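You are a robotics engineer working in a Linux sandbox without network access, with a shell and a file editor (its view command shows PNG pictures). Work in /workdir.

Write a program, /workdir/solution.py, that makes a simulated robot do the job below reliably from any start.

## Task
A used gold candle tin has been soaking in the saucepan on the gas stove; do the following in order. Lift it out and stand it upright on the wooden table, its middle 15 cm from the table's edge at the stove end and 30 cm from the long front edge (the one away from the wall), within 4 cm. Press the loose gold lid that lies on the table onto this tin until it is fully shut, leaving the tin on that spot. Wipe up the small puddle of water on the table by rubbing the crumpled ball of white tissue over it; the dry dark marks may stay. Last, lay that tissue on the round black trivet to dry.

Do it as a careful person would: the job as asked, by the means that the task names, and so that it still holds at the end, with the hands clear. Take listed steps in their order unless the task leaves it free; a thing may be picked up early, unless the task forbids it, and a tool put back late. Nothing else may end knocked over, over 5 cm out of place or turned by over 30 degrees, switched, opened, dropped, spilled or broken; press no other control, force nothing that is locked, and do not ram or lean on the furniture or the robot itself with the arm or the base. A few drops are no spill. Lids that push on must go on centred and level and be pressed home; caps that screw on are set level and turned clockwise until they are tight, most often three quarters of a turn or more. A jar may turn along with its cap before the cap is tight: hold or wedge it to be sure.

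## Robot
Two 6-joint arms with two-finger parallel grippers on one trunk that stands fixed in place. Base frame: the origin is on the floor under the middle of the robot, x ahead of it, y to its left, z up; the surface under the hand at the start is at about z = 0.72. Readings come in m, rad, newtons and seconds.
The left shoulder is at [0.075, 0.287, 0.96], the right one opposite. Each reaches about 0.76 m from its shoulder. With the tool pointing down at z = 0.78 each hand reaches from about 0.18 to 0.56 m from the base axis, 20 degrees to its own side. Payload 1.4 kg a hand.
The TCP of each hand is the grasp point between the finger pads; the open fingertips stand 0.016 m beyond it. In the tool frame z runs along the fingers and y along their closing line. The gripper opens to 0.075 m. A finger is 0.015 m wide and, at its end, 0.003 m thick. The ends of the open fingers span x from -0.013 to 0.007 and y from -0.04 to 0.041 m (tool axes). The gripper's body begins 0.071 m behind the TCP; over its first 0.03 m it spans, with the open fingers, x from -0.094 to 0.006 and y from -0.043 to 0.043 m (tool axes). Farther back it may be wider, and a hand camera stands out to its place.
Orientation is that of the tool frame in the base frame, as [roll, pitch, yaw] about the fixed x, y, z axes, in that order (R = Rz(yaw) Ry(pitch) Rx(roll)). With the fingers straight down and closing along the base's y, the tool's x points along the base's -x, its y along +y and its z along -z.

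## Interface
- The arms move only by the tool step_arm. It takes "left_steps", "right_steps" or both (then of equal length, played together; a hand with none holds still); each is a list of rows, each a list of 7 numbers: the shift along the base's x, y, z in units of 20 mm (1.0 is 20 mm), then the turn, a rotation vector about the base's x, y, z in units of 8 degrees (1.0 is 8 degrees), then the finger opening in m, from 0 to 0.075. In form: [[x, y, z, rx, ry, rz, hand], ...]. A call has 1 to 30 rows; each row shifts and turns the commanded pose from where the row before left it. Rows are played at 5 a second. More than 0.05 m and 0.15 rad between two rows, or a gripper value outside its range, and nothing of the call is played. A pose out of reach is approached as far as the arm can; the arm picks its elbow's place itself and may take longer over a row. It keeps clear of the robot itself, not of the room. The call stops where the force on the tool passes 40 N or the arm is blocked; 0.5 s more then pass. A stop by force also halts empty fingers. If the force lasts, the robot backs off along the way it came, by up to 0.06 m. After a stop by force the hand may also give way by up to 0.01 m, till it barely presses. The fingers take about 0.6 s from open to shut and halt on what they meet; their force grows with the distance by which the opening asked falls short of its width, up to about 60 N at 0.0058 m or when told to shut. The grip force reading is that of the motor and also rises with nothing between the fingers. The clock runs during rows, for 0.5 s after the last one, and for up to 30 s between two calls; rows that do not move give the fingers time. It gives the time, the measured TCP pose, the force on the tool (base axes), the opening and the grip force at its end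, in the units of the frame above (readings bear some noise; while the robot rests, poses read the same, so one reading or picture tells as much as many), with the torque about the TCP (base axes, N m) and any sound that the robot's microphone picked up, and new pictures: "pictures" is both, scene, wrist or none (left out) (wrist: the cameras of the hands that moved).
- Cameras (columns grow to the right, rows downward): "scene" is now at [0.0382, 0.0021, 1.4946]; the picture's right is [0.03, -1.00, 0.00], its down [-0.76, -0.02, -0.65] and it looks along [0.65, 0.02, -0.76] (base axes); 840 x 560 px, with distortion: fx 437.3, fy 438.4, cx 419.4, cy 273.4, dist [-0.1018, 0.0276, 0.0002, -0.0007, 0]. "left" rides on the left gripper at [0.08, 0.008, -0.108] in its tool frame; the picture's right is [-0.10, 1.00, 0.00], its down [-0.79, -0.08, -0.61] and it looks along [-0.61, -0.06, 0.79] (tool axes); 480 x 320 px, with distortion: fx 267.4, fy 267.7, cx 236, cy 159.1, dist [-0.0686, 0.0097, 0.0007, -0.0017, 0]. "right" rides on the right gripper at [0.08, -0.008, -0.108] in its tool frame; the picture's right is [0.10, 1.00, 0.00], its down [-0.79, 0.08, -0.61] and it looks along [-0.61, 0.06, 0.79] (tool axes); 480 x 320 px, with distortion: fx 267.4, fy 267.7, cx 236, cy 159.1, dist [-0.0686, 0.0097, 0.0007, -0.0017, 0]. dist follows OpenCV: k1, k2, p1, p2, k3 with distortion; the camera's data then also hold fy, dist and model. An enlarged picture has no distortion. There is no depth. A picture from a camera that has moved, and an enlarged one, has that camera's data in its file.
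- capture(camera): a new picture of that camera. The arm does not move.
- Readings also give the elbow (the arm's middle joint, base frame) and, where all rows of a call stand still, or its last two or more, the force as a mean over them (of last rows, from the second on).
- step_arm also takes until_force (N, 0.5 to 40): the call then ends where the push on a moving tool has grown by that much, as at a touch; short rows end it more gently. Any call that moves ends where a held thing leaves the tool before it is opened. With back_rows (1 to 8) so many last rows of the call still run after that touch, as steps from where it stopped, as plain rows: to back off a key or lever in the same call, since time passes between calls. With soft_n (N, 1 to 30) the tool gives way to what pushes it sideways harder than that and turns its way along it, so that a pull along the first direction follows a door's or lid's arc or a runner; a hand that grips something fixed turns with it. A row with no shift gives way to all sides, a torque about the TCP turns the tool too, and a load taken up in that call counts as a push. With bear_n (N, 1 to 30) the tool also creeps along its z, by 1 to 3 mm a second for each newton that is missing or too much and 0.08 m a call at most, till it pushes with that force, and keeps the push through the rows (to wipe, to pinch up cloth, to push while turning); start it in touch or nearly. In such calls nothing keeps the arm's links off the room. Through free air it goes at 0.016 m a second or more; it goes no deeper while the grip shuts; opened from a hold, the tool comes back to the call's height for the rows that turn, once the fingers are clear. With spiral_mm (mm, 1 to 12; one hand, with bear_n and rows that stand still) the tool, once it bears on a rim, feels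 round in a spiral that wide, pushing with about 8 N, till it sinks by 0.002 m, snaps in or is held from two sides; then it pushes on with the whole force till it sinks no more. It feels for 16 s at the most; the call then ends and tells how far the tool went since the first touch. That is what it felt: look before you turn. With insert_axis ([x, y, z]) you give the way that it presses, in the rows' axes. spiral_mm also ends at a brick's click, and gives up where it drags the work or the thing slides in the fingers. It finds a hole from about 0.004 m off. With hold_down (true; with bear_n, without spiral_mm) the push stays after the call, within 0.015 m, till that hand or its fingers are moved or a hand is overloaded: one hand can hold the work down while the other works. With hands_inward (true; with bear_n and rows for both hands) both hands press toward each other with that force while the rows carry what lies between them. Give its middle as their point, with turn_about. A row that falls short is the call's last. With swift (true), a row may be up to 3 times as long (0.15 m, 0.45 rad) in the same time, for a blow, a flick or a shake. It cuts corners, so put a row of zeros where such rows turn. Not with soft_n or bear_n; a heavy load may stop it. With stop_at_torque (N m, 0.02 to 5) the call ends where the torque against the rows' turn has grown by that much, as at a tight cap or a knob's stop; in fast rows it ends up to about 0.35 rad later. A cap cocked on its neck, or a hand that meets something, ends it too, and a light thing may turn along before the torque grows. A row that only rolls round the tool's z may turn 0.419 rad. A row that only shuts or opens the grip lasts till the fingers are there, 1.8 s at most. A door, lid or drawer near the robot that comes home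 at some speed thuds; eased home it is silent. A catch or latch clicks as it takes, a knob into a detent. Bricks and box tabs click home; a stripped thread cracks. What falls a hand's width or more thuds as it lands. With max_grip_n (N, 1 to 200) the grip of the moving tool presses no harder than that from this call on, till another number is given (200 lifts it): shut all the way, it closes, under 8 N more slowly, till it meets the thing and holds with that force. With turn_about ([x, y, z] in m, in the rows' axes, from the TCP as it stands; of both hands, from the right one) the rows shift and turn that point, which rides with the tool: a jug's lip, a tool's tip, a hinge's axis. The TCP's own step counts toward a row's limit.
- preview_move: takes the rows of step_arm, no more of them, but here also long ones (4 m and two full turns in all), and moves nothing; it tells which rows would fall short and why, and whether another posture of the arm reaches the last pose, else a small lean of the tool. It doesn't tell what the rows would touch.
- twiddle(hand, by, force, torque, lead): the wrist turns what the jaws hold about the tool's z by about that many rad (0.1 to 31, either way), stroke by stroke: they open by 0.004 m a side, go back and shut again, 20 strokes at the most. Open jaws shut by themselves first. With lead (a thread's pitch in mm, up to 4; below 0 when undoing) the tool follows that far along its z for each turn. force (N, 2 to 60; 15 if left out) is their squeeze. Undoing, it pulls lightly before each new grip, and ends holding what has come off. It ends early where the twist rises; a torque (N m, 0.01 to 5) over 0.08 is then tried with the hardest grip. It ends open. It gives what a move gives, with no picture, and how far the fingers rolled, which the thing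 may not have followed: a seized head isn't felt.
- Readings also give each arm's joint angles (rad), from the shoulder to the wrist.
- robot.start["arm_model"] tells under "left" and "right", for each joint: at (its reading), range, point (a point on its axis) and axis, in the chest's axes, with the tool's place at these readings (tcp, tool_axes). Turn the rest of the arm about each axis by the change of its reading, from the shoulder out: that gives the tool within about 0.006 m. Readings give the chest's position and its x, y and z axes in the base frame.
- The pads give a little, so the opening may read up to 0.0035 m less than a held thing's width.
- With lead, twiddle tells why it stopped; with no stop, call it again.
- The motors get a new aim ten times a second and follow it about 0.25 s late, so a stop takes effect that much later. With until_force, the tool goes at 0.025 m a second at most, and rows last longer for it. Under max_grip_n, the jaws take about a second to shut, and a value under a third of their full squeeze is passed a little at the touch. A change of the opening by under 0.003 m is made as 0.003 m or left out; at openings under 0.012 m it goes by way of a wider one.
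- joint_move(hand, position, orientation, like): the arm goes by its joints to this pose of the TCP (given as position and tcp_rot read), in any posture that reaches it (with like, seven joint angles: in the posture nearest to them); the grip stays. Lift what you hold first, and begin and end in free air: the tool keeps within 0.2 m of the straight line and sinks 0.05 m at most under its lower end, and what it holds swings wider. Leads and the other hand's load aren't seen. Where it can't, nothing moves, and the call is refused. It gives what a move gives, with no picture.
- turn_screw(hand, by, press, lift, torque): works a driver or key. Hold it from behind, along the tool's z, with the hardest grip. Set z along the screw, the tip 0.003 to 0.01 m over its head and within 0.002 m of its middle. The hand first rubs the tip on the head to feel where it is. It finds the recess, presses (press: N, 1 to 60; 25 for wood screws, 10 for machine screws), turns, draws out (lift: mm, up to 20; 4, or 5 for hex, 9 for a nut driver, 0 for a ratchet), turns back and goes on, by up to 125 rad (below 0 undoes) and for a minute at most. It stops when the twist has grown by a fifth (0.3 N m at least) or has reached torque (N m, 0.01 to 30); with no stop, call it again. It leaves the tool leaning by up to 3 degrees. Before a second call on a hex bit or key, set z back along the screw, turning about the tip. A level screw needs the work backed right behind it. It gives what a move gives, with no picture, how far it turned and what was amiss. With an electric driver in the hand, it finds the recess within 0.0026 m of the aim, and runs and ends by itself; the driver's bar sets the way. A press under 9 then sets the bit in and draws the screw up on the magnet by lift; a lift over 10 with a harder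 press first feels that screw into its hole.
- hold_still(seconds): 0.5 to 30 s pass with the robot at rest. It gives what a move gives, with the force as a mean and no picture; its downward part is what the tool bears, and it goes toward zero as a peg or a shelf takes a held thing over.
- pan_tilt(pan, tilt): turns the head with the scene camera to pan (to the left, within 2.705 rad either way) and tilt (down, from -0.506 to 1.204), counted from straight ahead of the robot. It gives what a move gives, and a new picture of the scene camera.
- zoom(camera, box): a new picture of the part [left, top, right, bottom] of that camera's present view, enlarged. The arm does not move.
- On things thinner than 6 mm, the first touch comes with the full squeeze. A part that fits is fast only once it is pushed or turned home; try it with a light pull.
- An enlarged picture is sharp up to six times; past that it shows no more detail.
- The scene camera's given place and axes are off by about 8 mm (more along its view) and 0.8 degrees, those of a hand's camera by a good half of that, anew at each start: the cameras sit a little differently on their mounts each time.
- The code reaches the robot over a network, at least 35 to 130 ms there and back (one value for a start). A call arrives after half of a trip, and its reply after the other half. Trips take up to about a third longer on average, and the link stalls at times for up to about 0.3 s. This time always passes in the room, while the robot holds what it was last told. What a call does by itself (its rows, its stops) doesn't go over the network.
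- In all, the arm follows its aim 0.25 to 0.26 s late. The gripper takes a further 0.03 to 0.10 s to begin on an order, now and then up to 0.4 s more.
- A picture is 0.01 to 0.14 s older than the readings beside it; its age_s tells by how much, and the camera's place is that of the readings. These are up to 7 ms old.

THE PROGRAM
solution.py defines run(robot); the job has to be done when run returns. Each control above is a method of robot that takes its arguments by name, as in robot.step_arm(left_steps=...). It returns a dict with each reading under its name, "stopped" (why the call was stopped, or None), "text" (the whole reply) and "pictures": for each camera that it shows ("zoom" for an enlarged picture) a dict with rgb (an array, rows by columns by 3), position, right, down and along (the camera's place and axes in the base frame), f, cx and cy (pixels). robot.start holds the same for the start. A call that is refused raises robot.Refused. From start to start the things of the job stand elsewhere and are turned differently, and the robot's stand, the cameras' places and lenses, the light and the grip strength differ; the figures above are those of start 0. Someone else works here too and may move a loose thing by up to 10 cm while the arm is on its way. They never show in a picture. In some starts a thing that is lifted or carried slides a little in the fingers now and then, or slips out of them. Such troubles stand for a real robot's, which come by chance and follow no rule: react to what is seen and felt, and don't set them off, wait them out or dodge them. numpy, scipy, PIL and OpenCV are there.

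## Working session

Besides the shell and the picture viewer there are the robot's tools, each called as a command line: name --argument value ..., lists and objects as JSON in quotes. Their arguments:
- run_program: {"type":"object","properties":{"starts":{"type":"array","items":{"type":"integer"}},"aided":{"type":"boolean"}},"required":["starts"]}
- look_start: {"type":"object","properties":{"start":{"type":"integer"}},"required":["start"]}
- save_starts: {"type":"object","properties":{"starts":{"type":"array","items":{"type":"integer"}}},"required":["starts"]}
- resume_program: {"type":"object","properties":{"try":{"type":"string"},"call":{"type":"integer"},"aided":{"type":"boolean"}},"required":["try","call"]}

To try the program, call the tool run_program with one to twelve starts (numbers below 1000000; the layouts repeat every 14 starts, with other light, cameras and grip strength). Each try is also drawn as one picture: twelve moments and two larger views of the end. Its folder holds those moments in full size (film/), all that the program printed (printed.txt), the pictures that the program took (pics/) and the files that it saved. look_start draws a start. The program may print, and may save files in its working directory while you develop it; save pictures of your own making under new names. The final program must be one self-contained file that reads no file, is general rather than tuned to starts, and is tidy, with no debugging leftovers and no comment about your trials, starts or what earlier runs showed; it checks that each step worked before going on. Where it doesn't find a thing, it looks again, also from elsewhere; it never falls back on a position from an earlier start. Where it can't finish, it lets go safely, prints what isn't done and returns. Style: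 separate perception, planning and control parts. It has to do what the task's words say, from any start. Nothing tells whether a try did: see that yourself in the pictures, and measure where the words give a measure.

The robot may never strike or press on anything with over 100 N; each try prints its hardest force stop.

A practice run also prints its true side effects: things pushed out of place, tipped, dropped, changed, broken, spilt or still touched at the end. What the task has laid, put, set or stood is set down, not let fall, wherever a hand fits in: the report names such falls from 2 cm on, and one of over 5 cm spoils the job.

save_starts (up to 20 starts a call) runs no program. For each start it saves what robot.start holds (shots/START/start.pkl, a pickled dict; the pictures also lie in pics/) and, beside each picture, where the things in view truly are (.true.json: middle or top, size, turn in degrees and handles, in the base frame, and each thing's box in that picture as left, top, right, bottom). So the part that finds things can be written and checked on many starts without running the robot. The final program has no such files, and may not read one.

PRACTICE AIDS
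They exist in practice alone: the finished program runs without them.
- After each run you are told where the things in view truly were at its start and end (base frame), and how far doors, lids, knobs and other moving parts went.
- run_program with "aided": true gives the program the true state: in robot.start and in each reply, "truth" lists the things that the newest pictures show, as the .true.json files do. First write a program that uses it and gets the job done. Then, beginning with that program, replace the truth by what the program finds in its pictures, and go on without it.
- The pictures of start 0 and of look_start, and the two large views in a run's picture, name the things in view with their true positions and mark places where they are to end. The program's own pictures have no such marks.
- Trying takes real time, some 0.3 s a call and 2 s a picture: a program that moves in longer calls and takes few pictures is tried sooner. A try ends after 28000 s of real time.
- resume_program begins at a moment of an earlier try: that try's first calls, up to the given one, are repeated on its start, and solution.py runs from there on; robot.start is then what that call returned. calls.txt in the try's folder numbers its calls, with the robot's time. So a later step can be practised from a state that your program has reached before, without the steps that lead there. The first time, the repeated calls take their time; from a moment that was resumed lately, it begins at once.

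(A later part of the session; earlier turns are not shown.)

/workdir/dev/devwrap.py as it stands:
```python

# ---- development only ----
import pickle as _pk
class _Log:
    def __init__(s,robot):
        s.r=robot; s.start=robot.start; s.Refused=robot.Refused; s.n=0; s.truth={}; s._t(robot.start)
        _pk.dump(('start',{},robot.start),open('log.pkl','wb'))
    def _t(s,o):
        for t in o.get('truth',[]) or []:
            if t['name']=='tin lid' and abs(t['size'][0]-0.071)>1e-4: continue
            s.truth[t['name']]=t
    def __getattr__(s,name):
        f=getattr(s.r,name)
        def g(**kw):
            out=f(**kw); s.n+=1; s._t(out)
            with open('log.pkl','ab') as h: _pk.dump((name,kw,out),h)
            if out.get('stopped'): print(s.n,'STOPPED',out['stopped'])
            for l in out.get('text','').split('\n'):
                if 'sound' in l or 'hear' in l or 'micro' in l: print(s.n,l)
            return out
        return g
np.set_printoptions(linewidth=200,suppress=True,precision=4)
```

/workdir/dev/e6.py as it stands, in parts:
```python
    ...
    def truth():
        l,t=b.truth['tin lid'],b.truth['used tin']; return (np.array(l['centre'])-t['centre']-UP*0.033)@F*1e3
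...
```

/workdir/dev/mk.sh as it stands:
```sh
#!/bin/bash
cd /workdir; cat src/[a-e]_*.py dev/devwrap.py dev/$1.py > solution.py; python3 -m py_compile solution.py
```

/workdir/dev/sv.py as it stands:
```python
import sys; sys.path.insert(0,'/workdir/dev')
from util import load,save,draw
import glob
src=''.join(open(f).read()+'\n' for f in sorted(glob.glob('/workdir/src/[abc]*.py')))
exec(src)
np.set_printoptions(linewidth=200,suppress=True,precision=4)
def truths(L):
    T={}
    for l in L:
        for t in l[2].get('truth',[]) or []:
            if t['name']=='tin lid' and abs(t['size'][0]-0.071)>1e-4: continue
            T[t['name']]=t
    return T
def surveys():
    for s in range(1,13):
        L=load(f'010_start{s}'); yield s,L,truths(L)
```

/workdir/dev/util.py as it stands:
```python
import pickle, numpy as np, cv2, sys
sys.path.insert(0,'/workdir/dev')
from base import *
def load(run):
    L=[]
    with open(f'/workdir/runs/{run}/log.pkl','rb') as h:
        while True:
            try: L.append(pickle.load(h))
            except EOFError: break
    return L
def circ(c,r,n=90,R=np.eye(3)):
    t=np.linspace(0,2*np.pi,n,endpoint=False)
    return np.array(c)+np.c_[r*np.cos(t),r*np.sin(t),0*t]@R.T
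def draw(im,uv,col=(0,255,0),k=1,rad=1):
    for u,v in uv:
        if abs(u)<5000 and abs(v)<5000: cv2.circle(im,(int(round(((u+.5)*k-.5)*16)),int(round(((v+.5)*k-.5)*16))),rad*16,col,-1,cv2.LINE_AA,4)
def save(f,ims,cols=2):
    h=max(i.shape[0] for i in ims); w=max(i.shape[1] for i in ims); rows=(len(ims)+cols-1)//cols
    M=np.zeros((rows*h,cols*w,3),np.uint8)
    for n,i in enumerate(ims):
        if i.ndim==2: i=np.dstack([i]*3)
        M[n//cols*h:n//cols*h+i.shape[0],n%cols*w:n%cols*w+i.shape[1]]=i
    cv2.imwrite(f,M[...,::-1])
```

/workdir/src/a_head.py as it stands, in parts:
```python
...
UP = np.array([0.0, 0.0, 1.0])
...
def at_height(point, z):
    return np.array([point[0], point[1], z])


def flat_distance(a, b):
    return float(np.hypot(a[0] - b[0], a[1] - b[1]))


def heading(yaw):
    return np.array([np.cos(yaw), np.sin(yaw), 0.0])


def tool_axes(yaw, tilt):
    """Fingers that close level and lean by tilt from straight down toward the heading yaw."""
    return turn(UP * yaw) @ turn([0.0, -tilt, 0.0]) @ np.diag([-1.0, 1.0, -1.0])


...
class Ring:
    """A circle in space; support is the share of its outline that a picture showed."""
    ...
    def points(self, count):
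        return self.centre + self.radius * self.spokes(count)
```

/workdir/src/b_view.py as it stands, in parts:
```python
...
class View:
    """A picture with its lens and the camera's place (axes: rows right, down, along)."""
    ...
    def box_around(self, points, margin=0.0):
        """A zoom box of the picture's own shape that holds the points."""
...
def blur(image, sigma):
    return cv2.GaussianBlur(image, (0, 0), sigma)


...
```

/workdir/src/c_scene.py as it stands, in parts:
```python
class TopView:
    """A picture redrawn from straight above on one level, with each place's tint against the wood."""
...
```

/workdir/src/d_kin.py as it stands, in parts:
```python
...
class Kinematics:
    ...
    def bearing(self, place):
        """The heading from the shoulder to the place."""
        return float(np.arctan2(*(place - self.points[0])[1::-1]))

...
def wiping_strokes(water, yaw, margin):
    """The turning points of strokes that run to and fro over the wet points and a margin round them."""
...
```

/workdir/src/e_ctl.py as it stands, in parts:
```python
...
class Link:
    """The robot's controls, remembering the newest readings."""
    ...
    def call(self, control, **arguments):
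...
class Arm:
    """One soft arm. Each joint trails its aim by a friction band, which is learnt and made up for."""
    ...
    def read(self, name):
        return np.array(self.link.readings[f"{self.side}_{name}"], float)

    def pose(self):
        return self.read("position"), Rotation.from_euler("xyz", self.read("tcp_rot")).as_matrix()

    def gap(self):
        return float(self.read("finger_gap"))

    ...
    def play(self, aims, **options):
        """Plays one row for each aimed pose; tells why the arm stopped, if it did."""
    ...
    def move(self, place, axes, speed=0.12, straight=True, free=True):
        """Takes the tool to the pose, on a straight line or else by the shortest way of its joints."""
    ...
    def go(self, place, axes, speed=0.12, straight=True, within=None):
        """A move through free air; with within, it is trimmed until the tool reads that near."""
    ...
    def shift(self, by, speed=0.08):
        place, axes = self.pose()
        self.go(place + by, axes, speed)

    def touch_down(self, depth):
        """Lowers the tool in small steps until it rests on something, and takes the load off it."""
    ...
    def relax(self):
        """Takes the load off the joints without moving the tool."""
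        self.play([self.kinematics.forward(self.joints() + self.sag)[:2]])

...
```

View /workdir/dev/a.png

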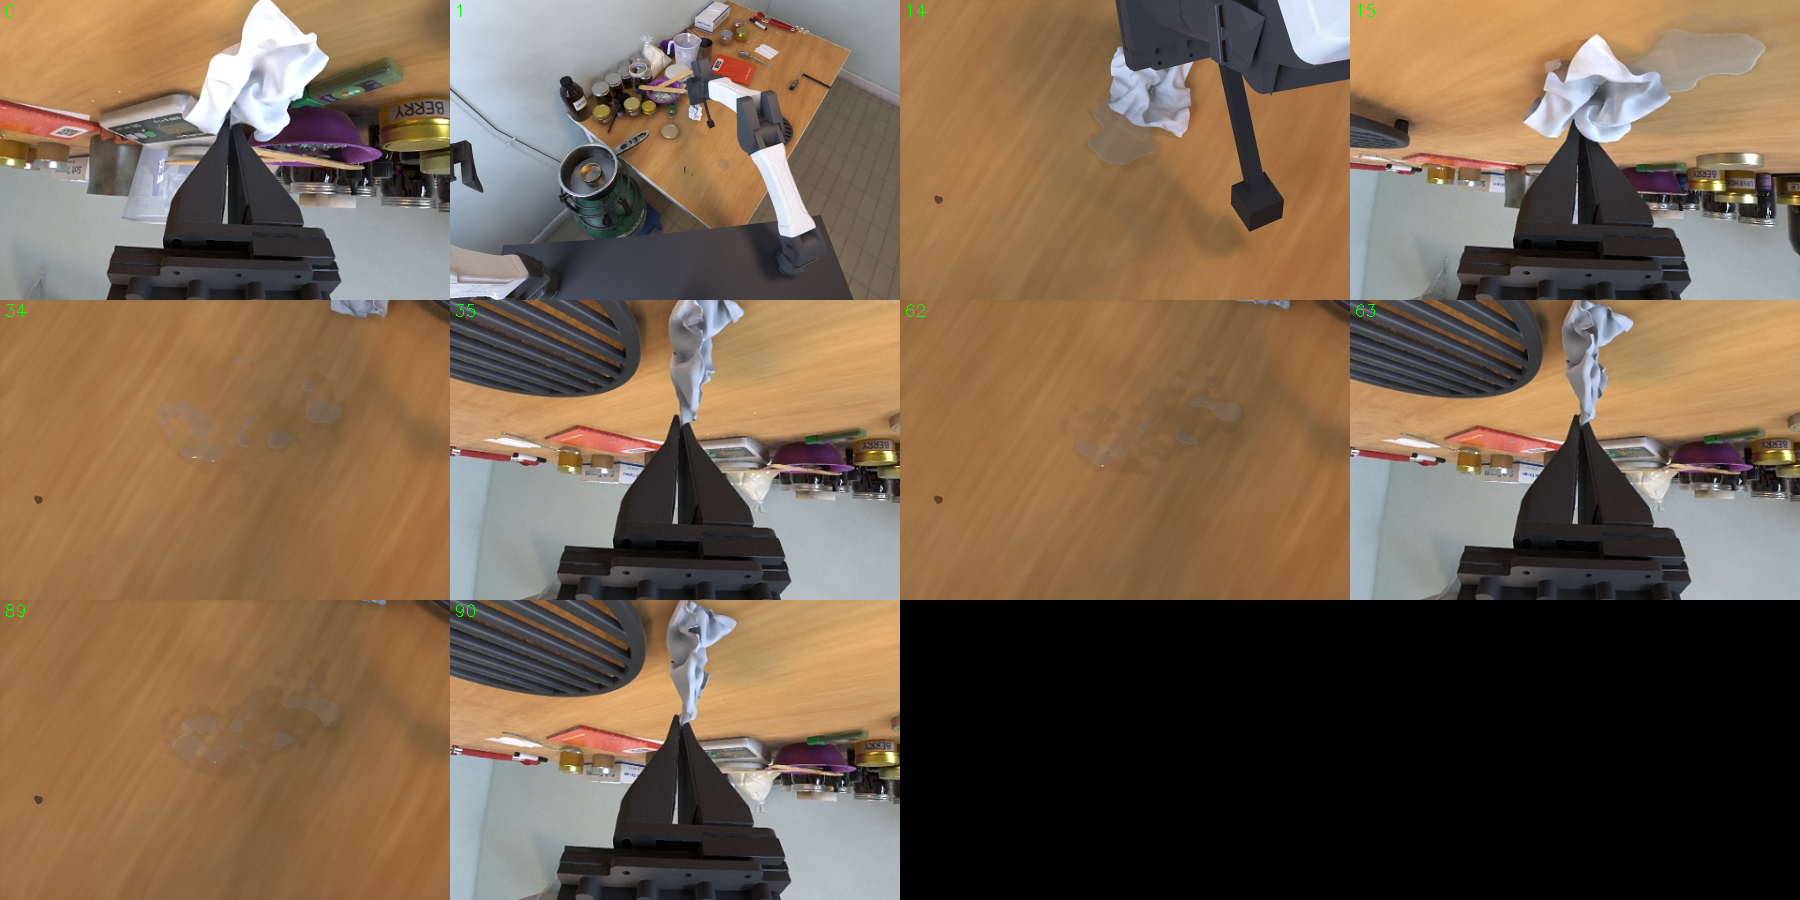

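```bash
cd /workdir; cat > dev/wbase.py <<'E'
def setup(robot):
    global b,link,A,v,W,r,yw,H,S
    b=_Log(robot); now=robot.start
    old=_pk.load(open('/workdir/runs/011_start0/log.pkl','rb'))[2]
    b.start=old; link=Link(b); A=Arm(link,'right'); link.readings=now; A.aim=A.pose(); r=np.radians; A.opening=0.0
    v=View(link.call('capture',camera='scene')['pictures']['scene'])
    W=np.array([0.416,-0.228,0.72]); yw=A.kinematics.bearing(W); H=heading(yw); S=heading(yw+np.pi/2)
def tr(tag):
    t=b.truth['crumpled tissue']; print(b.n,tag,'tcp',A.pose()[0],'gap',A.gap(),'F',A.read('ft_force'),t['centre'],t['top_z'],t['lies_open'])
def shot(P,tag,hand=True):
    link.call('zoom',camera='scene',box=v.box_around(Ring(P,UP,0.07).points(8)))
    if hand: link.call('capture',camera='right')
    tr(tag)
E
(cat dev/wbase.py; cat <<'E'
def run(robot):
    setup(robot); R=tool_axes(yw,r(42)); C=W+0.034*H
    A.go(at_height(C,0.79),R,0.12)
    def aside(t):
        A.shift(UP*0.06); A.go(at_height(W-0.12*S+0.06*H,0.81),R); shot(W,t)
    for wait in (0.5,15):
        A.go(at_height(C+0.03*H,0.79),R); A.go(at_height(C,0.737),R,0.05); shot(W,'down',False); link.call('hold_still',seconds=wait); aside('blot')
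    for k in range(2):
        A.go(at_height(C+0.03*H,0.79),R); A.go(at_height(C,0.737),R,0.05)
        for a in np.arange(0,4*np.pi,np.pi/2): A.move(at_height(C+0.012*heading(a),0.737),R,0.01)
        shot(W,'down',False); aside('slow')
    link.call('hold_still',seconds=30);link.call('hold_still',seconds=30);link.call('hold_still',seconds=30); shot(W,'waited')
E
) > dev/e11.py; dev/mk.sh e11
```

```text
(no output)
```

resume_program --try "011_start0" --call 26 --aided true

```text
start 0: the program ran to its end; ended at 227 s after 53 calls; force stops 0; side effects: tissue wad is still touched; picture: runs/015_start0/film.png
truly, at the start (base frame, m): used tin middle [0.389, 0.233, 0.775], turned -45.0 degrees; table middle top [0.601, -0.177, 0.72], turned -45.0 degrees; crumpled tissue middle [0.658, -0.157, 0.729], its own corners [[0.613, -0.15, 0.726], [0.663, -0.19, 0.72], [0.699, -0.158, 0.72], [0.656, -0.124, 0.721]], 61% lying open; trivet top [0.556, -0.457, 0.738], turned -122.0 degrees; saucepan middle [0.431, 0.176, 0.785], turned -57.0 degrees; tin lid middle [0.58, -0.042, 0.726], turned -45.0 degrees; gas knob middle [0.272, 0.213, 0.644], turned to -0.0 degrees (shut 0.0, open -120.0)
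truly, at the end (base frame, m): used tin middle [0.389, 0.233, 0.775], turned -45.0 degrees; table middle top [0.601, -0.177, 0.72], turned -45.0 degrees; crumpled tissue middle [0.488, -0.336, 0.774], its own corners [[0.496, -0.346, 0.741], [0.494, -0.348, 0.776], [0.495, -0.329, 0.8], [0.489, -0.316, 0.754]], 13% lying open; trivet top [0.556, -0.457, 0.738], turned -122.0 degrees; trivet middle [0.556, -0.457, 0.729], turned -122.0 degrees; tin lid middle [0.58, -0.042, 0.726], turned -45.0 degrees; lighter middle [0.69, -0.062, 0.726], turned -15.0 degrees; saucepan middle [0.431, 0.176, 0.785], turned -57.0 degrees; plastic bowl middle [0.78, -0.033, 0.742], turned -45.0 degrees; wooden stick middle [0.783, -0.025, 0.765], turned -103.0 degrees; tin lid middle [0.701, 0.035, 0.751], turned -43.0 degrees; wooden stick middle [0.835, -0.08, 0.765], turned -63.0 degrees; candle tin middle [0.701, 0.035, 0.738], turned -43.0 degrees; paper tissue middle [0.921, -0.334, 0.72], its own corners [[0.86, -0.375, 0.72], [0.958, -0.396, 0.72], [0.981, -0.293, 0.72], [0.883, -0.271, 0.72]], 100% lying open; kitchen scale middle [0.87, -0.136, 0.741], turned -38.0 degrees; gas knob middle [0.272, 0.213, 0.644], turned to -0.0 degrees (shut 0.0, open -120.0)
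truly, parts that move: gas knob turns from 0 (shut) to -120 (open) degrees: -0 at the start, -0 to -0 on the way, -0 at the end; lighter button slides from 0 (shut) to 4 (open) mm: -0 at the start, -0 to -0 on the way, -0 at the end; scale power button slides from 0 (shut) to 1 (open) mm: -0 at the start, -0 to -0 on the way, -0 at the end; scale tare button slides from 0 (shut) to 1 (open) mm: -0 at the start, -0 to -0 on the way, -0 at the end; scale light button slides from 0 (shut) to 1 (open) mm: -0 at the start, -0 to -0 on the way, -0 at the end
5 down tcp [ 0.4471 -0.2219  0.7398] gap 0.0015 F [ 0.9 -0.4  2.1] [0.412, -0.223, 0.733] 0.747 0.49
10 blot tcp [ 0.4989 -0.3328  0.8091] gap 0.0015 F [-3.4  1.4  0.5] [0.471, -0.327, 0.776] 0.806 0.32
13 down tcp [ 0.4466 -0.2222  0.7382] gap 0.0015 F [-3.2 -1.5  3.6] [0.43, -0.232, 0.732] 0.752 0.19
18 blot tcp [ 0.4968 -0.3342  0.8085] gap 0.0015 F [-4.1  1.2 -0.7] [0.477, -0.337, 0.776] 0.806 0.18
29 down tcp [ 0.4485 -0.2332  0.7368] gap 0.0015 F [-1.6 -0.8  1.8] [0.437, -0.238, 0.729] 0.743 0.21
33 slow tcp [ 0.4991 -0.3317  0.8082] gap 0.0015 F [-5.1  1.3  1.2] [0.488, -0.333, 0.772] 0.806 0.14
44 down tcp [ 0.4495 -0.2326  0.736 ] gap 0.0015 F [-2.6  0.   3.1] [0.436, -0.234, 0.727] 0.739 0.23
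48 slow tcp [ 0.4983 -0.3348  0.8081] gap 0.0015 F [-2.9  1.9  1.7] [0.488, -0.335, 0.774] 0.805 0.13
53 waited tcp [ 0.4984 -0.3349  0.8082] gap 0.0015 F [-3.   0.8  0.6] [0.488, -0.336, 0.774] 0.805 0.13
```

```bash
cd /workdir/dev; cat > show.py <<'E'
import sys
from util import *
# show.py run cols width n...   (n: call numbers, or a:b for a range)
L=load(sys.argv[1]); cols,w=int(sys.argv[2]),int(sys.argv[3]); ims=[]; ns=[]
for a in sys.argv[4:] or ['0:']:
    ns+=list(range(len(L)))[slice(*[int(x) if x else None for x in a.split(':')])] if ':' in a else [int(a)]
for n in ns:
    for c,p in (L[n][2].get('pictures') or {}).items():
        im=cv2.resize(p['rgb'],(w,w*2//3),interpolation=cv2.INTER_AREA); cv2.putText(im,str(n),(4,16),0,0.55,(0,255,0),1); ims.append(im)
save('/workdir/dev/a.png',ims,cols)
E
python3 show.py 015_start0 6 300 2:
```

```text
(no output)
```

View /workdir/dev/a.png

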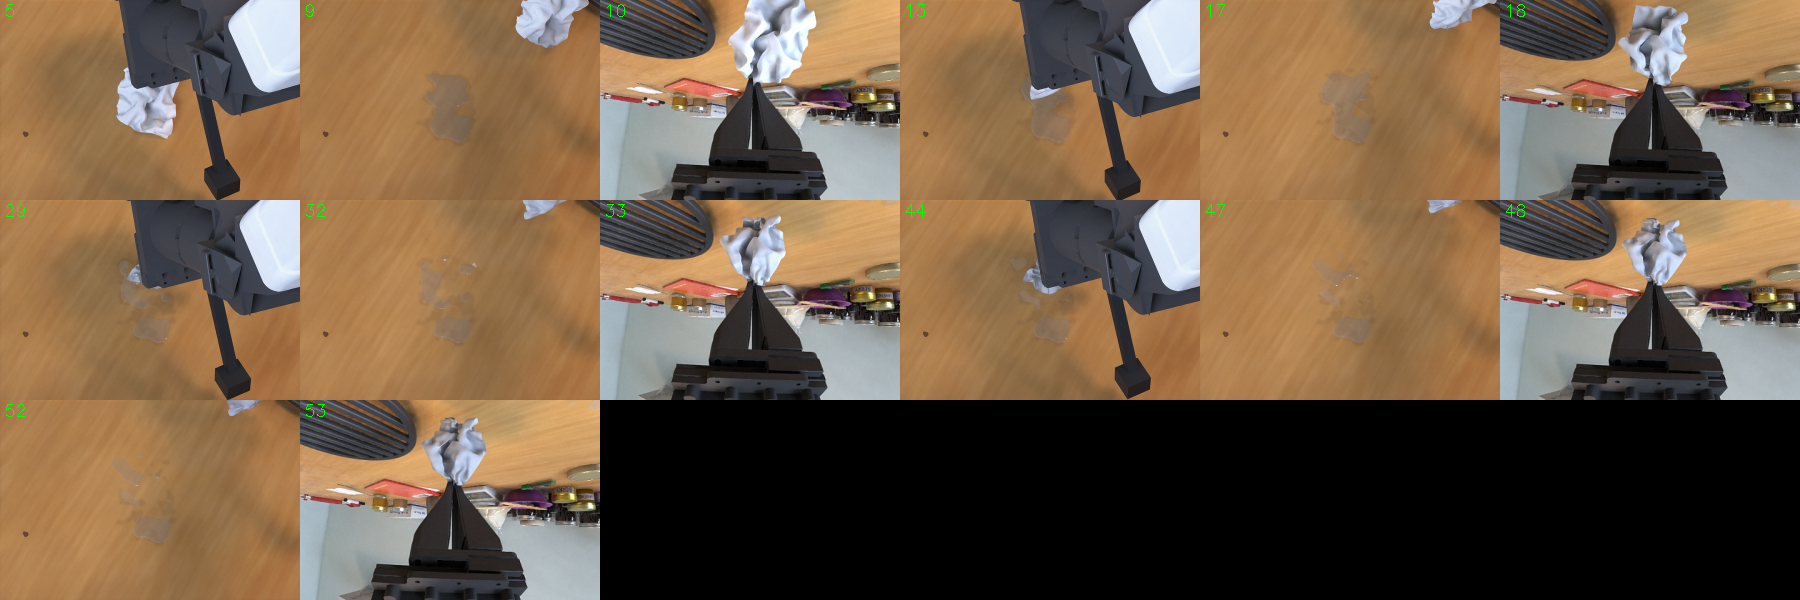

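```bash
cd /workdir; tail -1 runs/014_start0/calls.txt; (cat dev/wbase.py; cat <<'E'
def run(robot):
    setup(robot); R=tool_axes(yw,r(8)); C=W
    def aside(t):
        A.relax(); A.shift(UP*0.07); A.go(at_height(W-0.12*S+0.06*H,0.82),R); shot(W,t)
    A.shift(UP*0.03)
    for f in (2,5):
        A.go(at_height(C+0.02*H,0.82),R); tr('above')
        A.go(at_height(C+0.03*H,0.775),R,0.05); tr('lower')
        A.go(at_height(C+0.005*H,0.75),R,0.05); shot(W,'down')
        A.touch_down(0.03); shot(W,'touch')
        pts=wiping_strokes(Ring(C,UP,0.025).points(8),yw,0.02)[::-1][::1]
        for p in pts:
            z=A.aim[0][2]; a=A.aim[0]; n=int(flat_distance(a,p)/0.01)+1
            s=A.play([(a+(at_height(p,z)-a)*(i+1)/n,R) for i in range(n)],bear_n=f)
            t=np.array(b.truth['crumpled tissue']['centre'])
            print(((A.pose()[0]-at_height(p,0.736))*1e3).round(),A.read('ft_force'),end='; ')
            if s: break
        shot(W,'rubbed'); A.aim=A.pose(); aside('aside')
E
) > dev/e11.py; dev/mk.sh e11
```

```text
116 165.1 s capture
```

resume_program --try "014_start0" --call 116 --aided true

```text
start 0: the program ran to its end; ended at 267 s after 81 calls; force stops 0; side effects: tissue wad is still touched; picture: runs/016_start0/film.png
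truly, at the start (base frame, m): used tin middle [0.389, 0.233, 0.775], turned -45.0 degrees; table middle top [0.601, -0.177, 0.72], turned -45.0 degrees; crumpled tissue middle [0.658, -0.157, 0.729], its own corners [[0.613, -0.15, 0.726], [0.663, -0.19, 0.72], [0.699, -0.158, 0.72], [0.656, -0.124, 0.721]], 61% lying open; trivet top [0.556, -0.457, 0.738], turned -122.0 degrees; saucepan middle [0.431, 0.176, 0.785], turned -57.0 degrees; tin lid middle [0.58, -0.042, 0.726], turned -45.0 degrees; gas knob middle [0.272, 0.213, 0.644], turned to -0.0 degrees (shut 0.0, open -120.0)
truly, at the end (base frame, m): used tin middle [0.389, 0.233, 0.775], turned -45.0 degrees; table middle top [0.601, -0.177, 0.72], turned -45.0 degrees; crumpled tissue middle [0.486, -0.348, 0.786], its own corners [[0.479, -0.335, 0.76], [0.482, -0.335, 0.79], [0.484, -0.343, 0.81], [0.487, -0.36, 0.772]], 10% lying open; trivet top [0.556, -0.457, 0.738], turned -122.0 degrees; trivet middle [0.556, -0.457, 0.729], turned -122.0 degrees; tin lid middle [0.58, -0.042, 0.726], turned -45.0 degrees; lighter middle [0.69, -0.062, 0.726], turned -15.0 degrees; saucepan middle [0.431, 0.176, 0.785], turned -57.0 degrees; plastic bowl middle [0.78, -0.033, 0.742], turned -45.0 degrees; wooden stick middle [0.783, -0.025, 0.765], turned -103.0 degrees; wooden stick middle [0.835, -0.08, 0.765], turned -63.0 degrees; gas knob middle [0.272, 0.213, 0.644], turned to -0.0 degrees (shut 0.0, open -120.0); tin lid middle [0.701, 0.035, 0.751], turned -43.0 degrees; paper tissue middle [0.921, -0.334, 0.72], its own corners [[0.86, -0.375, 0.72], [0.958, -0.396, 0.72], [0.981, -0.293, 0.72], [0.883, -0.271, 0.72]], 100% lying open; candle tin middle [0.701, 0.035, 0.738], turned -43.0 degrees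; kitchen scale middle [0.87, -0.136, 0.741], turned -38.0 degrees
truly, parts that move: gas knob turns from 0 (shut) to -120 (open) degrees: -0 at the start, -0 to -0 on the way, -0 at the end; lighter button slides from 0 (shut) to 4 (open) mm: -0 at the start, -0 to -0 on the way, -0 at the end; scale power button slides from 0 (shut) to 1 (open) mm: -0 at the start, -0 to -0 on the way, -0 at the end; scale tare button slides from 0 (shut) to 1 (open) mm: -0 at the start, -0 to -0 on the way, -0 at the end; scale light button slides from 0 (shut) to 1 (open) mm: -0 at the start, -0 to -0 on the way, -0 at the end; notebook cover turns from 0 (shut) to 178 (open) degrees: -0 at the start, -0 to -0 on the way, -0 at the end
above tcp [ 0.4353 -0.2245  0.8165] gap 0.0015 F [-3.2 -0.8  0.5] [0.422, -0.23, 0.782] 0.816 0.14
4 lower tcp [ 0.4462 -0.2217  0.7745] gap 0.0015 F [-7.6 -1.3  2. ] [0.431, -0.231, 0.744] 0.774 0.15
7 down tcp [ 0.421  -0.2269  0.7487] gap 0.0015 F [1.8 0.1 0.8] [0.422, -0.233, 0.731] 0.749 0.15
15 touch tcp [ 0.4209 -0.2268  0.7376] gap 0.0015 F [2.  0.  1.3] [0.422, -0.233, 0.725] 0.741 0.15
[-3.  5.  1.] [-8.2  0.9  3. ]; [ 8. -7.  1.] [-3.8 -3.9  4.5]; [17. -5.  1.] [ 4.8 -0.4  4.1]; [11. 19.  1.] [-2.6  3.1  5.4]; [20. 20.  1.] [6.5 4.3 4.2]; [ 22. -13.   0.] [-0.2 -3.7  6.4]; [30. -9.  1.] [ 5.7 -2.   5.8]; [18. 21.  1.] [-0.3  3.6  6.2]; [25. 21.  1.] [3.5 4.2 5.5]; [ 27. -14.   0.] [ 0.1 -4.3  8. ]; [ 33. -10.   0.] [ 5.4 -2.9  7.7]; [19. 23.  1.] [0.6 3.5 6.7]; [27. 22.  1.] [5.  4.4 5.7]; [ 26. -12.   0.] [ 0.3 -3.3  8.4]; [34. -9.  1.] [ 6.1 -0.4  6.4]; [19. 22.  0.] [-0.7  3.1  7.2]; [28. 21.  0.] [4.9 4.2 5.6]; [ 27. -13.   0.] [ 1.5 -4.7  7.9]; [33. -9.  1.] [ 5.5 -2.1  6.2]; [19. 20.  1.] [0.2 3.  5.9]; 37 rubbed tcp [ 0.3998 -0.2601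  0.7365] gap 0.0015 F [0.2 3.  5.9] [0.405, -0.263, 0.725] 0.741 0.17
42 aside tcp [ 0.4865 -0.3546  0.8149] gap 0.0015 F [-8.8  0.7  0.2] [0.477, -0.358, 0.782] 0.815 0.11
43 above tcp [ 0.4224 -0.2389  0.8154] gap 0.0015 F [ 3.   0.5 -1.1] [0.413, -0.245, 0.782] 0.815 0.11
44 lower tcp [ 0.4445 -0.233   0.7741] gap 0.0015 F [-4.1 -1.7  0.9] [0.433, -0.239, 0.742] 0.774 0.12
47 down tcp [ 0.4178 -0.2374  0.7464] gap 0.0015 F [ 3.8  1.  -2.1] [0.42, -0.24, 0.728] 0.746 0.16
54 touch tcp [ 0.4181 -0.2495  0.7382] gap 0.0015 F [ 0.   0.5 -0.3] [0.42, -0.249, 0.724] 0.738 0.17
[-25. -12.   1.] [-6.9  1.4  6.9]; [-10. -36.   0.] [-4.6 -4.2  7.3]; [ -1. -34.   0.] [ 6.1 -2.   8. ]; [-9. -1.  0.] [-3.2  3.3  8.1]; [-0.  1.  0.] [3.5 4.3 7.8]; [  4. -37.   0.] [-2.8 -5.  10.1]; [ 13. -35.  -0.] [ 5.7 -2.7  8.4]; [1. 3. 0.] [0.6 4.9 7.6]; [10.  4.  0.] [3.6 4.4 8.8]; [  9. -36.  -0.] [-1.6 -5.5  9.1]; [ 18. -34.   0.] [ 5.3 -2.4  8.9]; [ 4.  1. -0.] [-0.9  4.6  9.5]; [12.  2.  0.] [4.4 6.  8.7]; [ 10. -36.   0.] [-0.5 -5.7 10.6]; [ 19. -34.   0.] [ 7.2 -3.3  8.8]; [4. 2. 0.] [-1.8  4.   9.4]; [12.  1.  0.] [3.5 5.5 8.5]; [  9. -36.  -0.] [ 1.1 -4.4 10.5]; [ 17. -34.   0.] [ 6.4 -2.8  8.2]; [2. 1. 0.] [0.4 5.1 9. ]; 76 rubbed tcp [ 0.3829 -0.2796  0.736 ] gap 0.0015 F [0.4 5.1 9. ] [0.387, -0.276, 0.724] 0.736 0.17
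81 aside tcp [ 0.4947 -0.3464  0.8184] gap 0.0015 F [-10.1   0.5  -0.3] [0.486, -0.348, 0.786] 0.818 0.1
```

```bash
cd /workdir/dev; python3 show.py 016_start0 4 400 2:
```

```text
(no output)
```

View /workdir/dev/a.png

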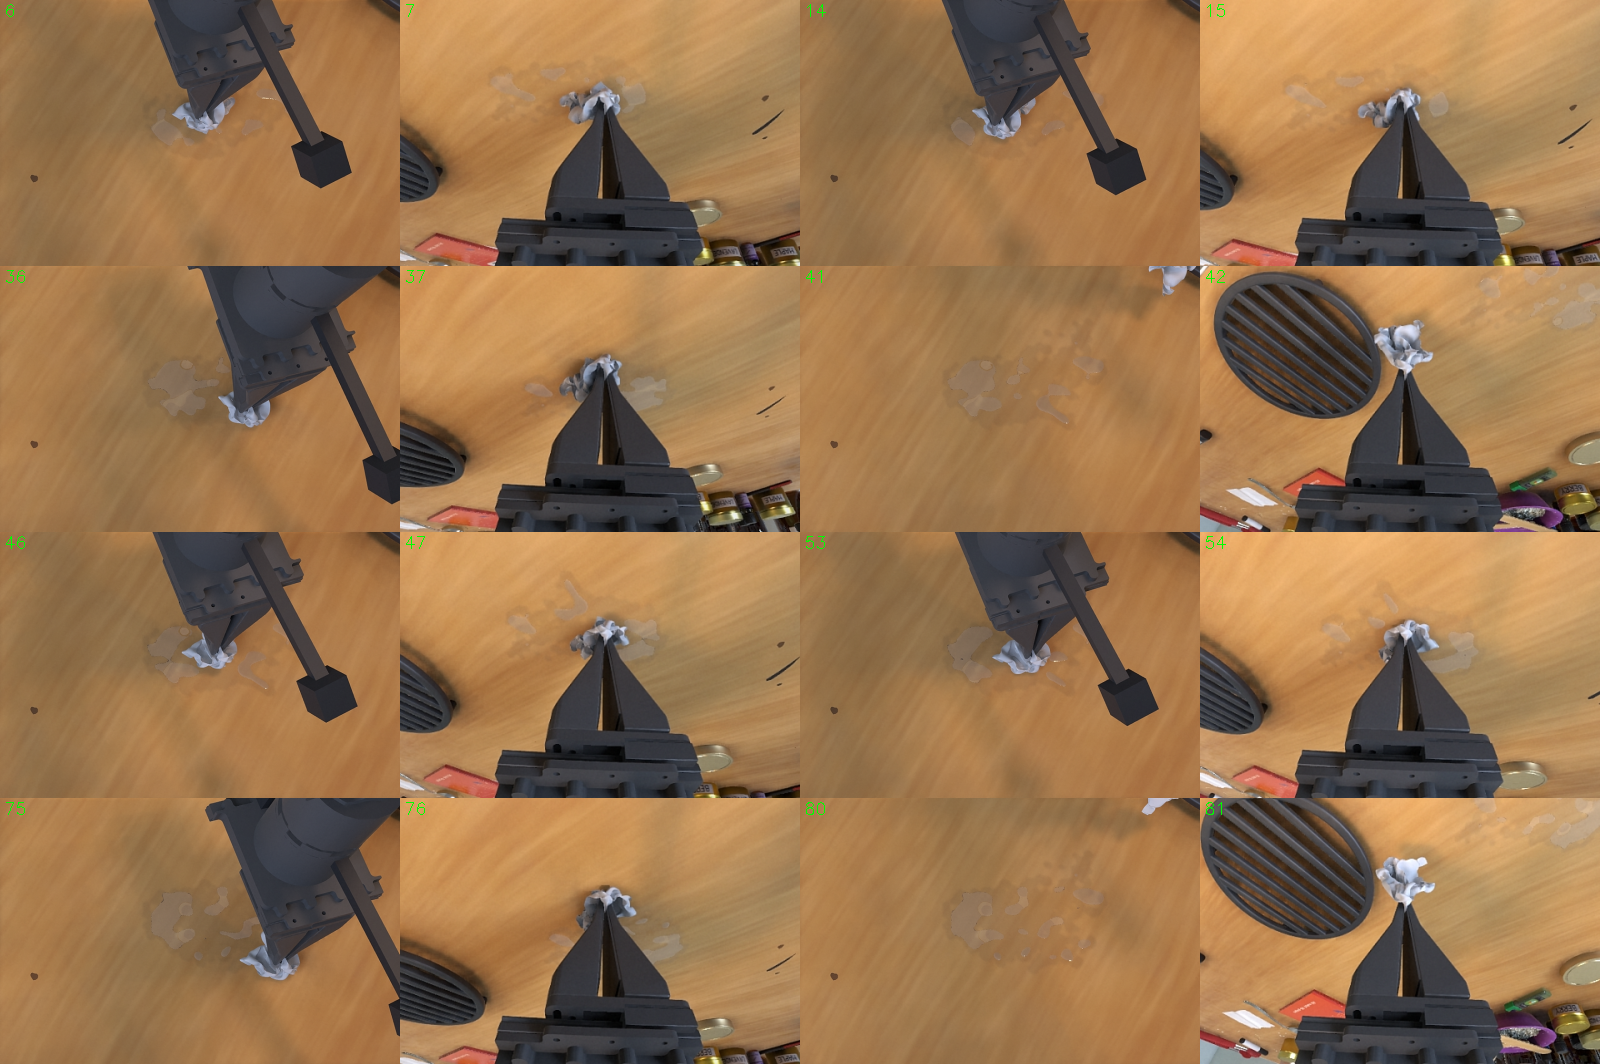

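```bash
cd /workdir/dev; cat > wet.py <<'E'
from sv import *
def wetpics(items,f='a.png',cols=3,pitch=0.0003,half=0.075,c=(0.416,-0.228)):
    ims=[]
    for run,n in items:
        L=load(run); v=View(L[n][2]['pictures']['zoom']); t=TopView(v,np.array([c[0],c[1],0.72]),half,pitch)
        x=t.tint-blur(cv2.medianBlur(cv2.resize(t.tint,None,fx=.1,fy=.1,interpolation=cv2.INTER_AREA),5),2).mean((0,1))*0
        im=np.clip(np.dstack([128+t.tint[...,2]*400,100+t.tint[...,1]*350,100+t.tint[...,1]*350]),0,255).astype(np.uint8)[::-1,::-1].copy()
        a=[((t.tint[...,1]>th)&(t.tint[...,1]<0.5)&t.seen).sum()*pitch**2*1e4 for th in (0.12,0.2,0.28)]
        cv2.putText(im,f'{run[:3]}:{n} '+' '.join('%.1f'%q for q in a),(4,16),0,0.55,(255,255,0),1); ims.append(im)
    save(f,ims,cols)
E
python3 -c "
from wet import *
wetpics([('011_start0',70),('013_start0',61),('014_start0',34),('014_start0',62),('014_start0',89),('016_start0',80),('015_start0',9),('015_start0',17),('015_start0',52)])"
```

```text
(no output)
```

View /workdir/dev/a.png

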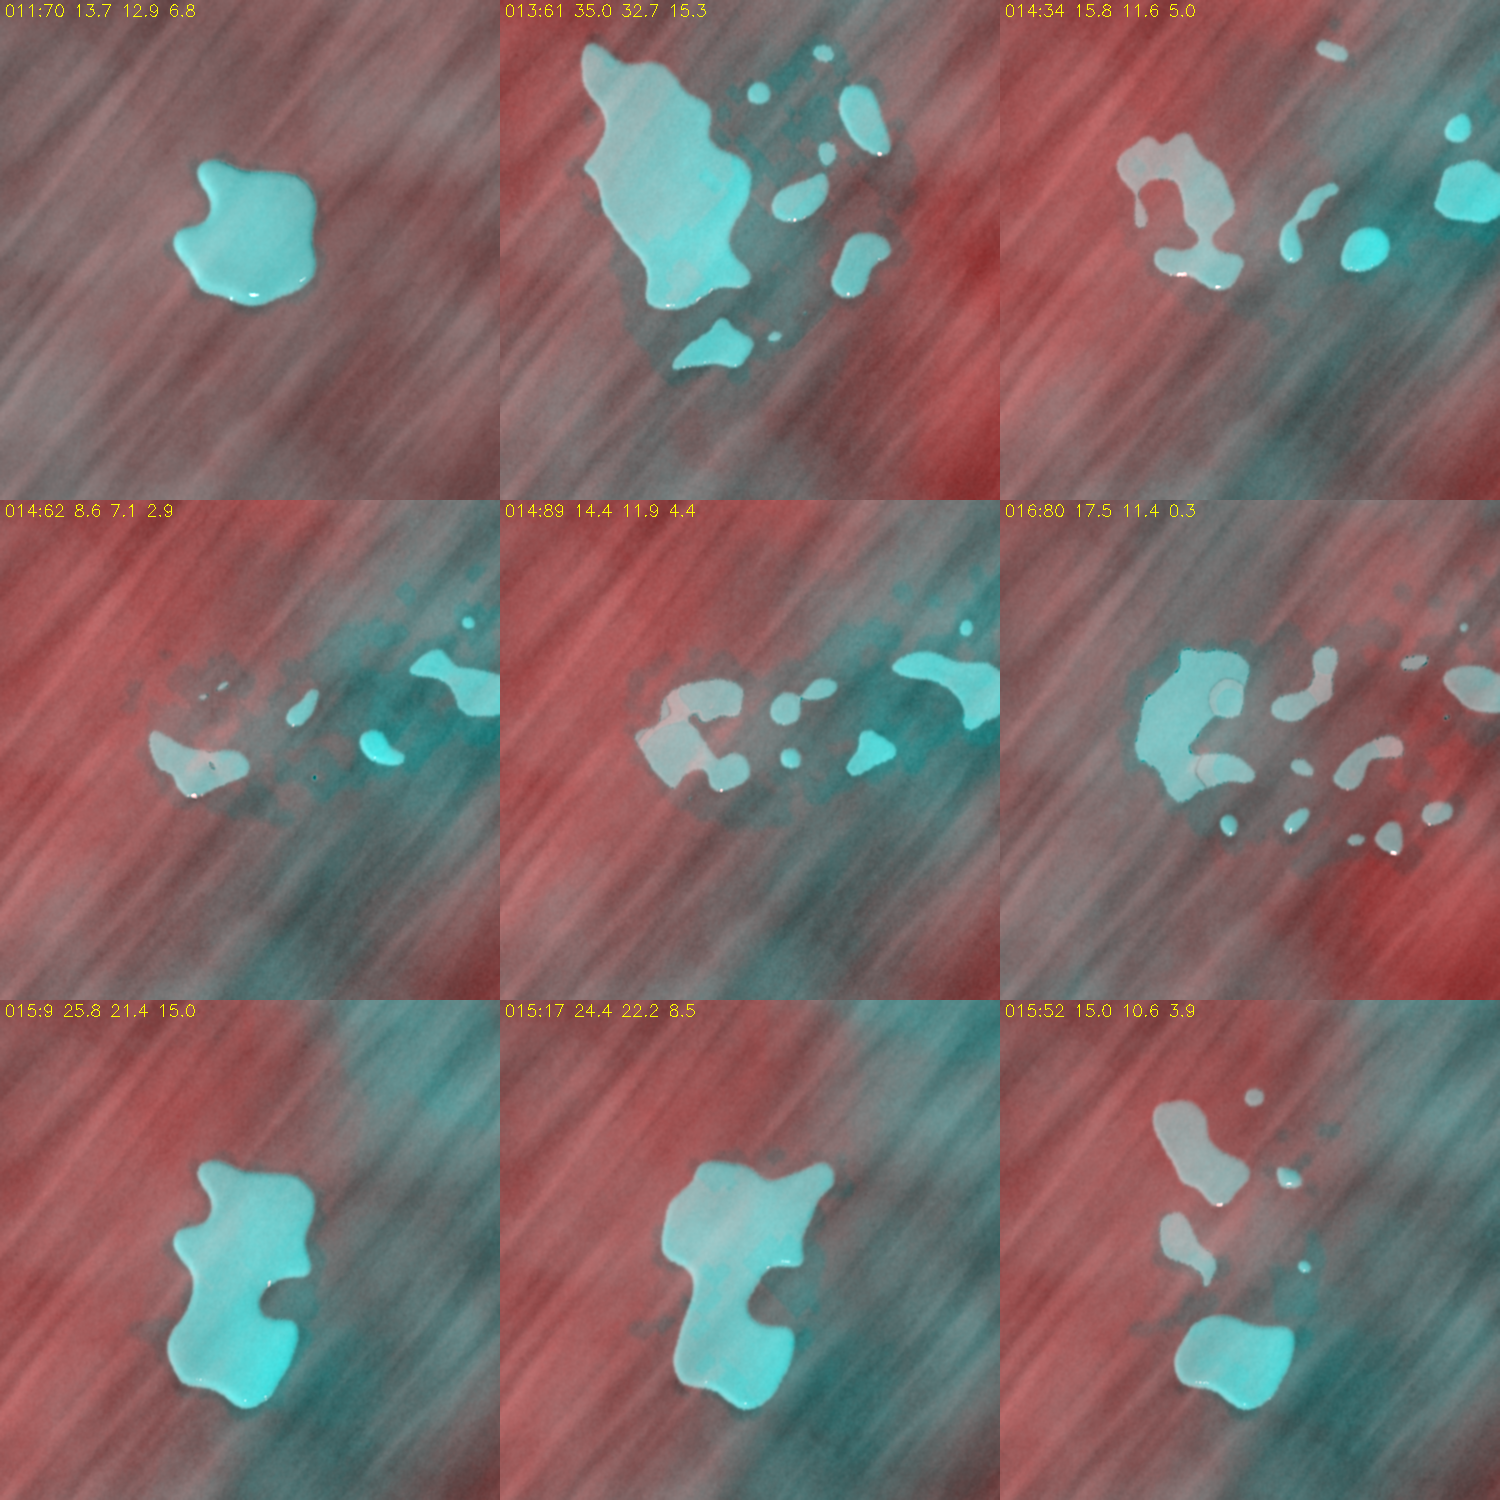

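```bash
cd /workdir/dev; python3 -c "
from sv import *
ims=[]
for run,n in (('014_start0',15),('015_start0',10),('015_start0',18),('015_start0',33),('015_start0',48),('015_start0',53),('014_start0',35),('014_start0',90),('016_start0',42),('016_start0',81)):
    im=load(run)[n][2]['pictures']['right']['rgb'][0:160,175:335]; im=cv2.resize(im,(360,360),interpolation=cv2.INTER_CUBIC); cv2.putText(im,run[:3]+':%d'%n,(4,16),0,0.55,(0,255,0),1); ims.append(im)
save('a.png',ims,5)"
```

```text
(no output)
```

View /workdir/dev/a.png

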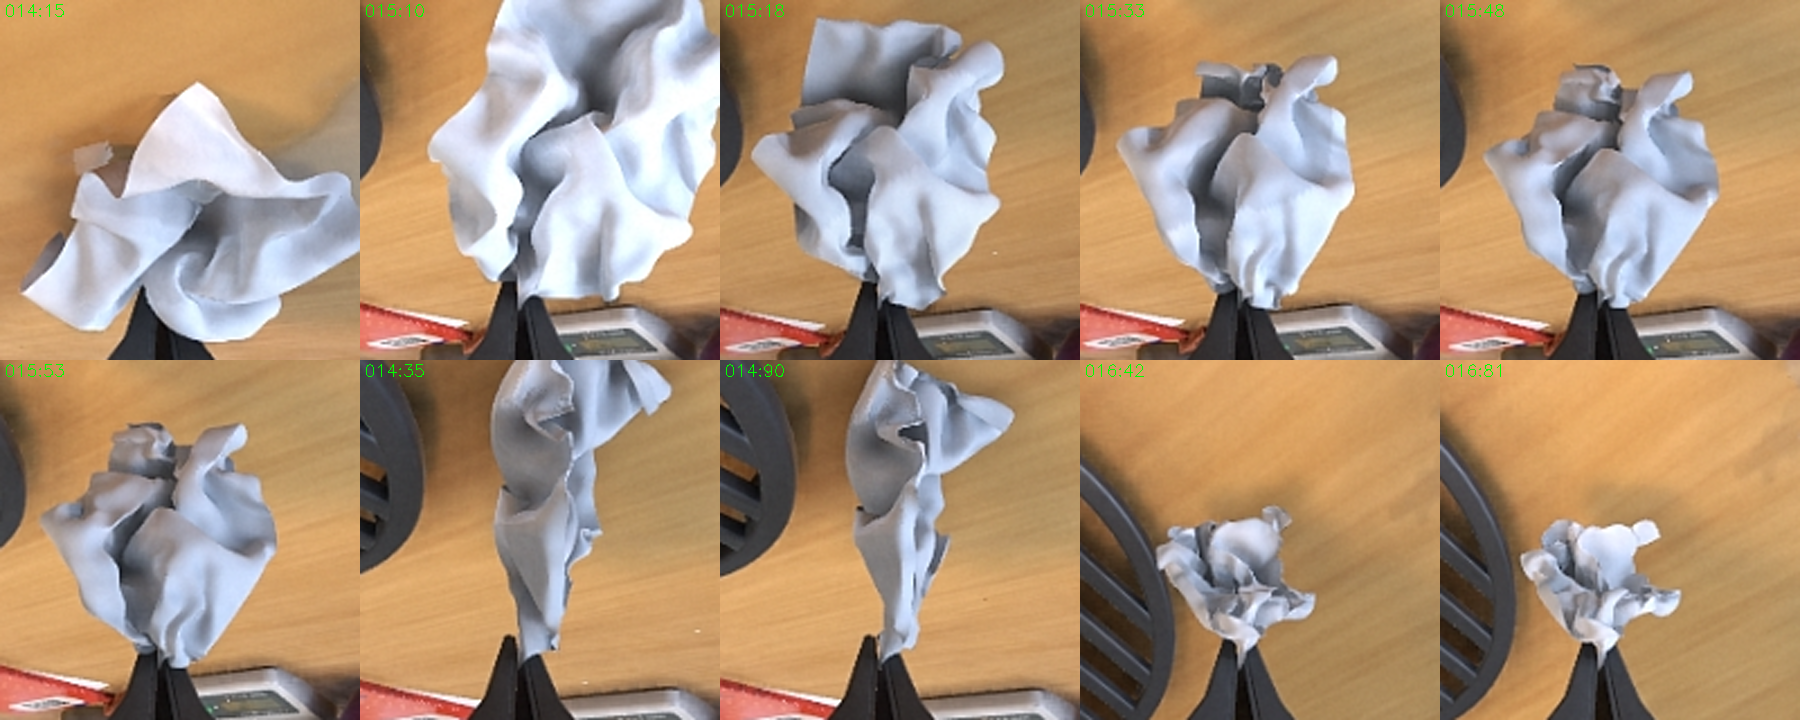

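```bash
cd /workdir; (cat dev/wbase.py; cat <<'E'
def run(robot):
    setup(robot); R=tool_axes(yw,r(42)); C=W+0.038*H
    A.go(at_height(C,0.79),R,0.12); A.go(at_height(C,0.76),R,0.05,within=0.002); A.go(at_height(C,0.736),R,0.03)
    for wait in (0,5,10,15,30,30,30):
        if wait: link.call('hold_still',seconds=wait)
        shot(W,'soak')
    A.shift(UP*0.075,0.05); A.go(at_height(W-0.12*S+0.06*H,0.81),R); shot(W,'aside')
E
) > dev/e11.py; dev/mk.sh e11
```

```text
(no output)
```

resume_program --try "011_start0" --call 26 --aided true

```text
start 0: the program ran to its end; ended at 178 s after 31 calls; force stops 0; side effects: tissue wad is still touched; picture: runs/017_start0/film.png
truly, at the start (base frame, m): used tin middle [0.389, 0.233, 0.775], turned -45.0 degrees; table middle top [0.601, -0.177, 0.72], turned -45.0 degrees; crumpled tissue middle [0.658, -0.157, 0.729], its own corners [[0.613, -0.15, 0.726], [0.663, -0.19, 0.72], [0.699, -0.158, 0.72], [0.656, -0.124, 0.721]], 61% lying open; trivet top [0.556, -0.457, 0.738], turned -122.0 degrees; saucepan middle [0.431, 0.176, 0.785], turned -57.0 degrees; tin lid middle [0.58, -0.042, 0.726], turned -45.0 degrees; gas knob middle [0.272, 0.213, 0.644], turned to -0.0 degrees (shut 0.0, open -120.0)
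truly, at the end (base frame, m): used tin middle [0.389, 0.233, 0.775], turned -45.0 degrees; table middle top [0.601, -0.177, 0.72], turned -45.0 degrees; crumpled tissue middle [0.48, -0.331, 0.764], its own corners [[0.471, -0.329, 0.72], [0.5, -0.34, 0.771], [0.495, -0.328, 0.794], [0.478, -0.304, 0.745]], 24% lying open; trivet top [0.556, -0.457, 0.738], turned -122.0 degrees; trivet middle [0.556, -0.457, 0.729], turned -122.0 degrees; tin lid middle [0.58, -0.042, 0.726], turned -45.0 degrees; lighter middle [0.69, -0.062, 0.726], turned -15.0 degrees; saucepan middle [0.431, 0.176, 0.785], turned -57.0 degrees; plastic bowl middle [0.78, -0.033, 0.742], turned -45.0 degrees; wooden stick middle [0.783, -0.025, 0.765], turned -103.0 degrees; tin lid middle [0.701, 0.035, 0.751], turned -43.0 degrees; wooden stick middle [0.835, -0.08, 0.765], turned -63.0 degrees; candle tin middle [0.701, 0.035, 0.738], turned -43.0 degrees; paper tissue middle [0.921, -0.334, 0.72], its own corners [[0.86, -0.375, 0.72], [0.958, -0.396, 0.72], [0.981, -0.293, 0.72], [0.883, -0.271, 0.72]], 100% lying open; kitchen scale middle [0.87, -0.136, 0.741], turned -38.0 degrees; gas knob middle [0.272, 0.213, 0.644], turned to -0.0 degrees (shut 0.0, open -120.0)
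truly, parts that move: gas knob turns from 0 (shut) to -120 (open) degrees: -0 at the start, -0 to -0 on the way, -0 at the end; lighter button slides from 0 (shut) to 4 (open) mm: -0 at the start, -0 to -0 on the way, -0 at the end; scale power button slides from 0 (shut) to 1 (open) mm: -0 at the start, -0 to -0 on the way, -0 at the end; scale tare button slides from 0 (shut) to 1 (open) mm: -0 at the start, -0 to -0 on the way, -0 at the end; scale light button slides from 0 (shut) to 1 (open) mm: -0 at the start, -0 to -0 on the way, -0 at the end
9 soak tcp [ 0.4499 -0.2212  0.7354] gap 0.0015 F [1.  0.7 1.9] [0.416, -0.223, 0.731] 0.744 0.48
12 soak tcp [ 0.4499 -0.2212  0.7354] gap 0.0015 F [0.4 0.7 1.9] [0.416, -0.223, 0.731] 0.744 0.48
15 soak tcp [ 0.4499 -0.2212  0.7354] gap 0.0015 F [0.4 1.2 1.8] [0.416, -0.223, 0.73] 0.744 0.48
18 soak tcp [ 0.4499 -0.2212  0.7354] gap 0.0015 F [ 0.7 -0.9  2.2] [0.416, -0.223, 0.73] 0.743 0.48
21 soak tcp [ 0.4499 -0.2212  0.7354] gap 0.0015 F [-0.7  0.2  1.7] [0.416, -0.224, 0.73] 0.743 0.48
24 soak tcp [ 0.4498 -0.2212  0.7353] gap 0.0015 F [ 0.2 -0.4  2.2] [0.416, -0.224, 0.73] 0.743 0.48
27 soak tcp [ 0.4498 -0.2212  0.7353] gap 0.0015 F [0.6 0.2 2.7] [0.416, -0.224, 0.73] 0.743 0.48
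31 aside tcp [ 0.4966 -0.3351  0.8062] gap 0.0015 F [-4.   1.2 -0.1] [0.48, -0.331, 0.764] 0.803 0.24
```

```bash
cd /workdir/dev; cat > crop.py <<'E'
from sv import *
import sys
L=load(sys.argv[1]); w=int(sys.argv[3]); ims=[]
for n,l in enumerate(L):
    if n<2: continue
    for c,p in (l[2].get('pictures') or {}).items():
        im=p['rgb']; im=im[40:520,180:660] if c=='zoom' else im[0:200,155:355]
        im=cv2.resize(im,(w,w),interpolation=cv2.INTER_AREA); cv2.putText(im,'%d'%n,(4,16),0,0.55,(0,255,0),1); ims.append((c,im))
ims=[i for c,i in ims if c=='zoom']+[i for c,i in ims if c!='zoom']
save('a.png',ims,int(sys.argv[2]))
E
python3 crop.py 017_start0 8 230
```

```text
(no output)
```

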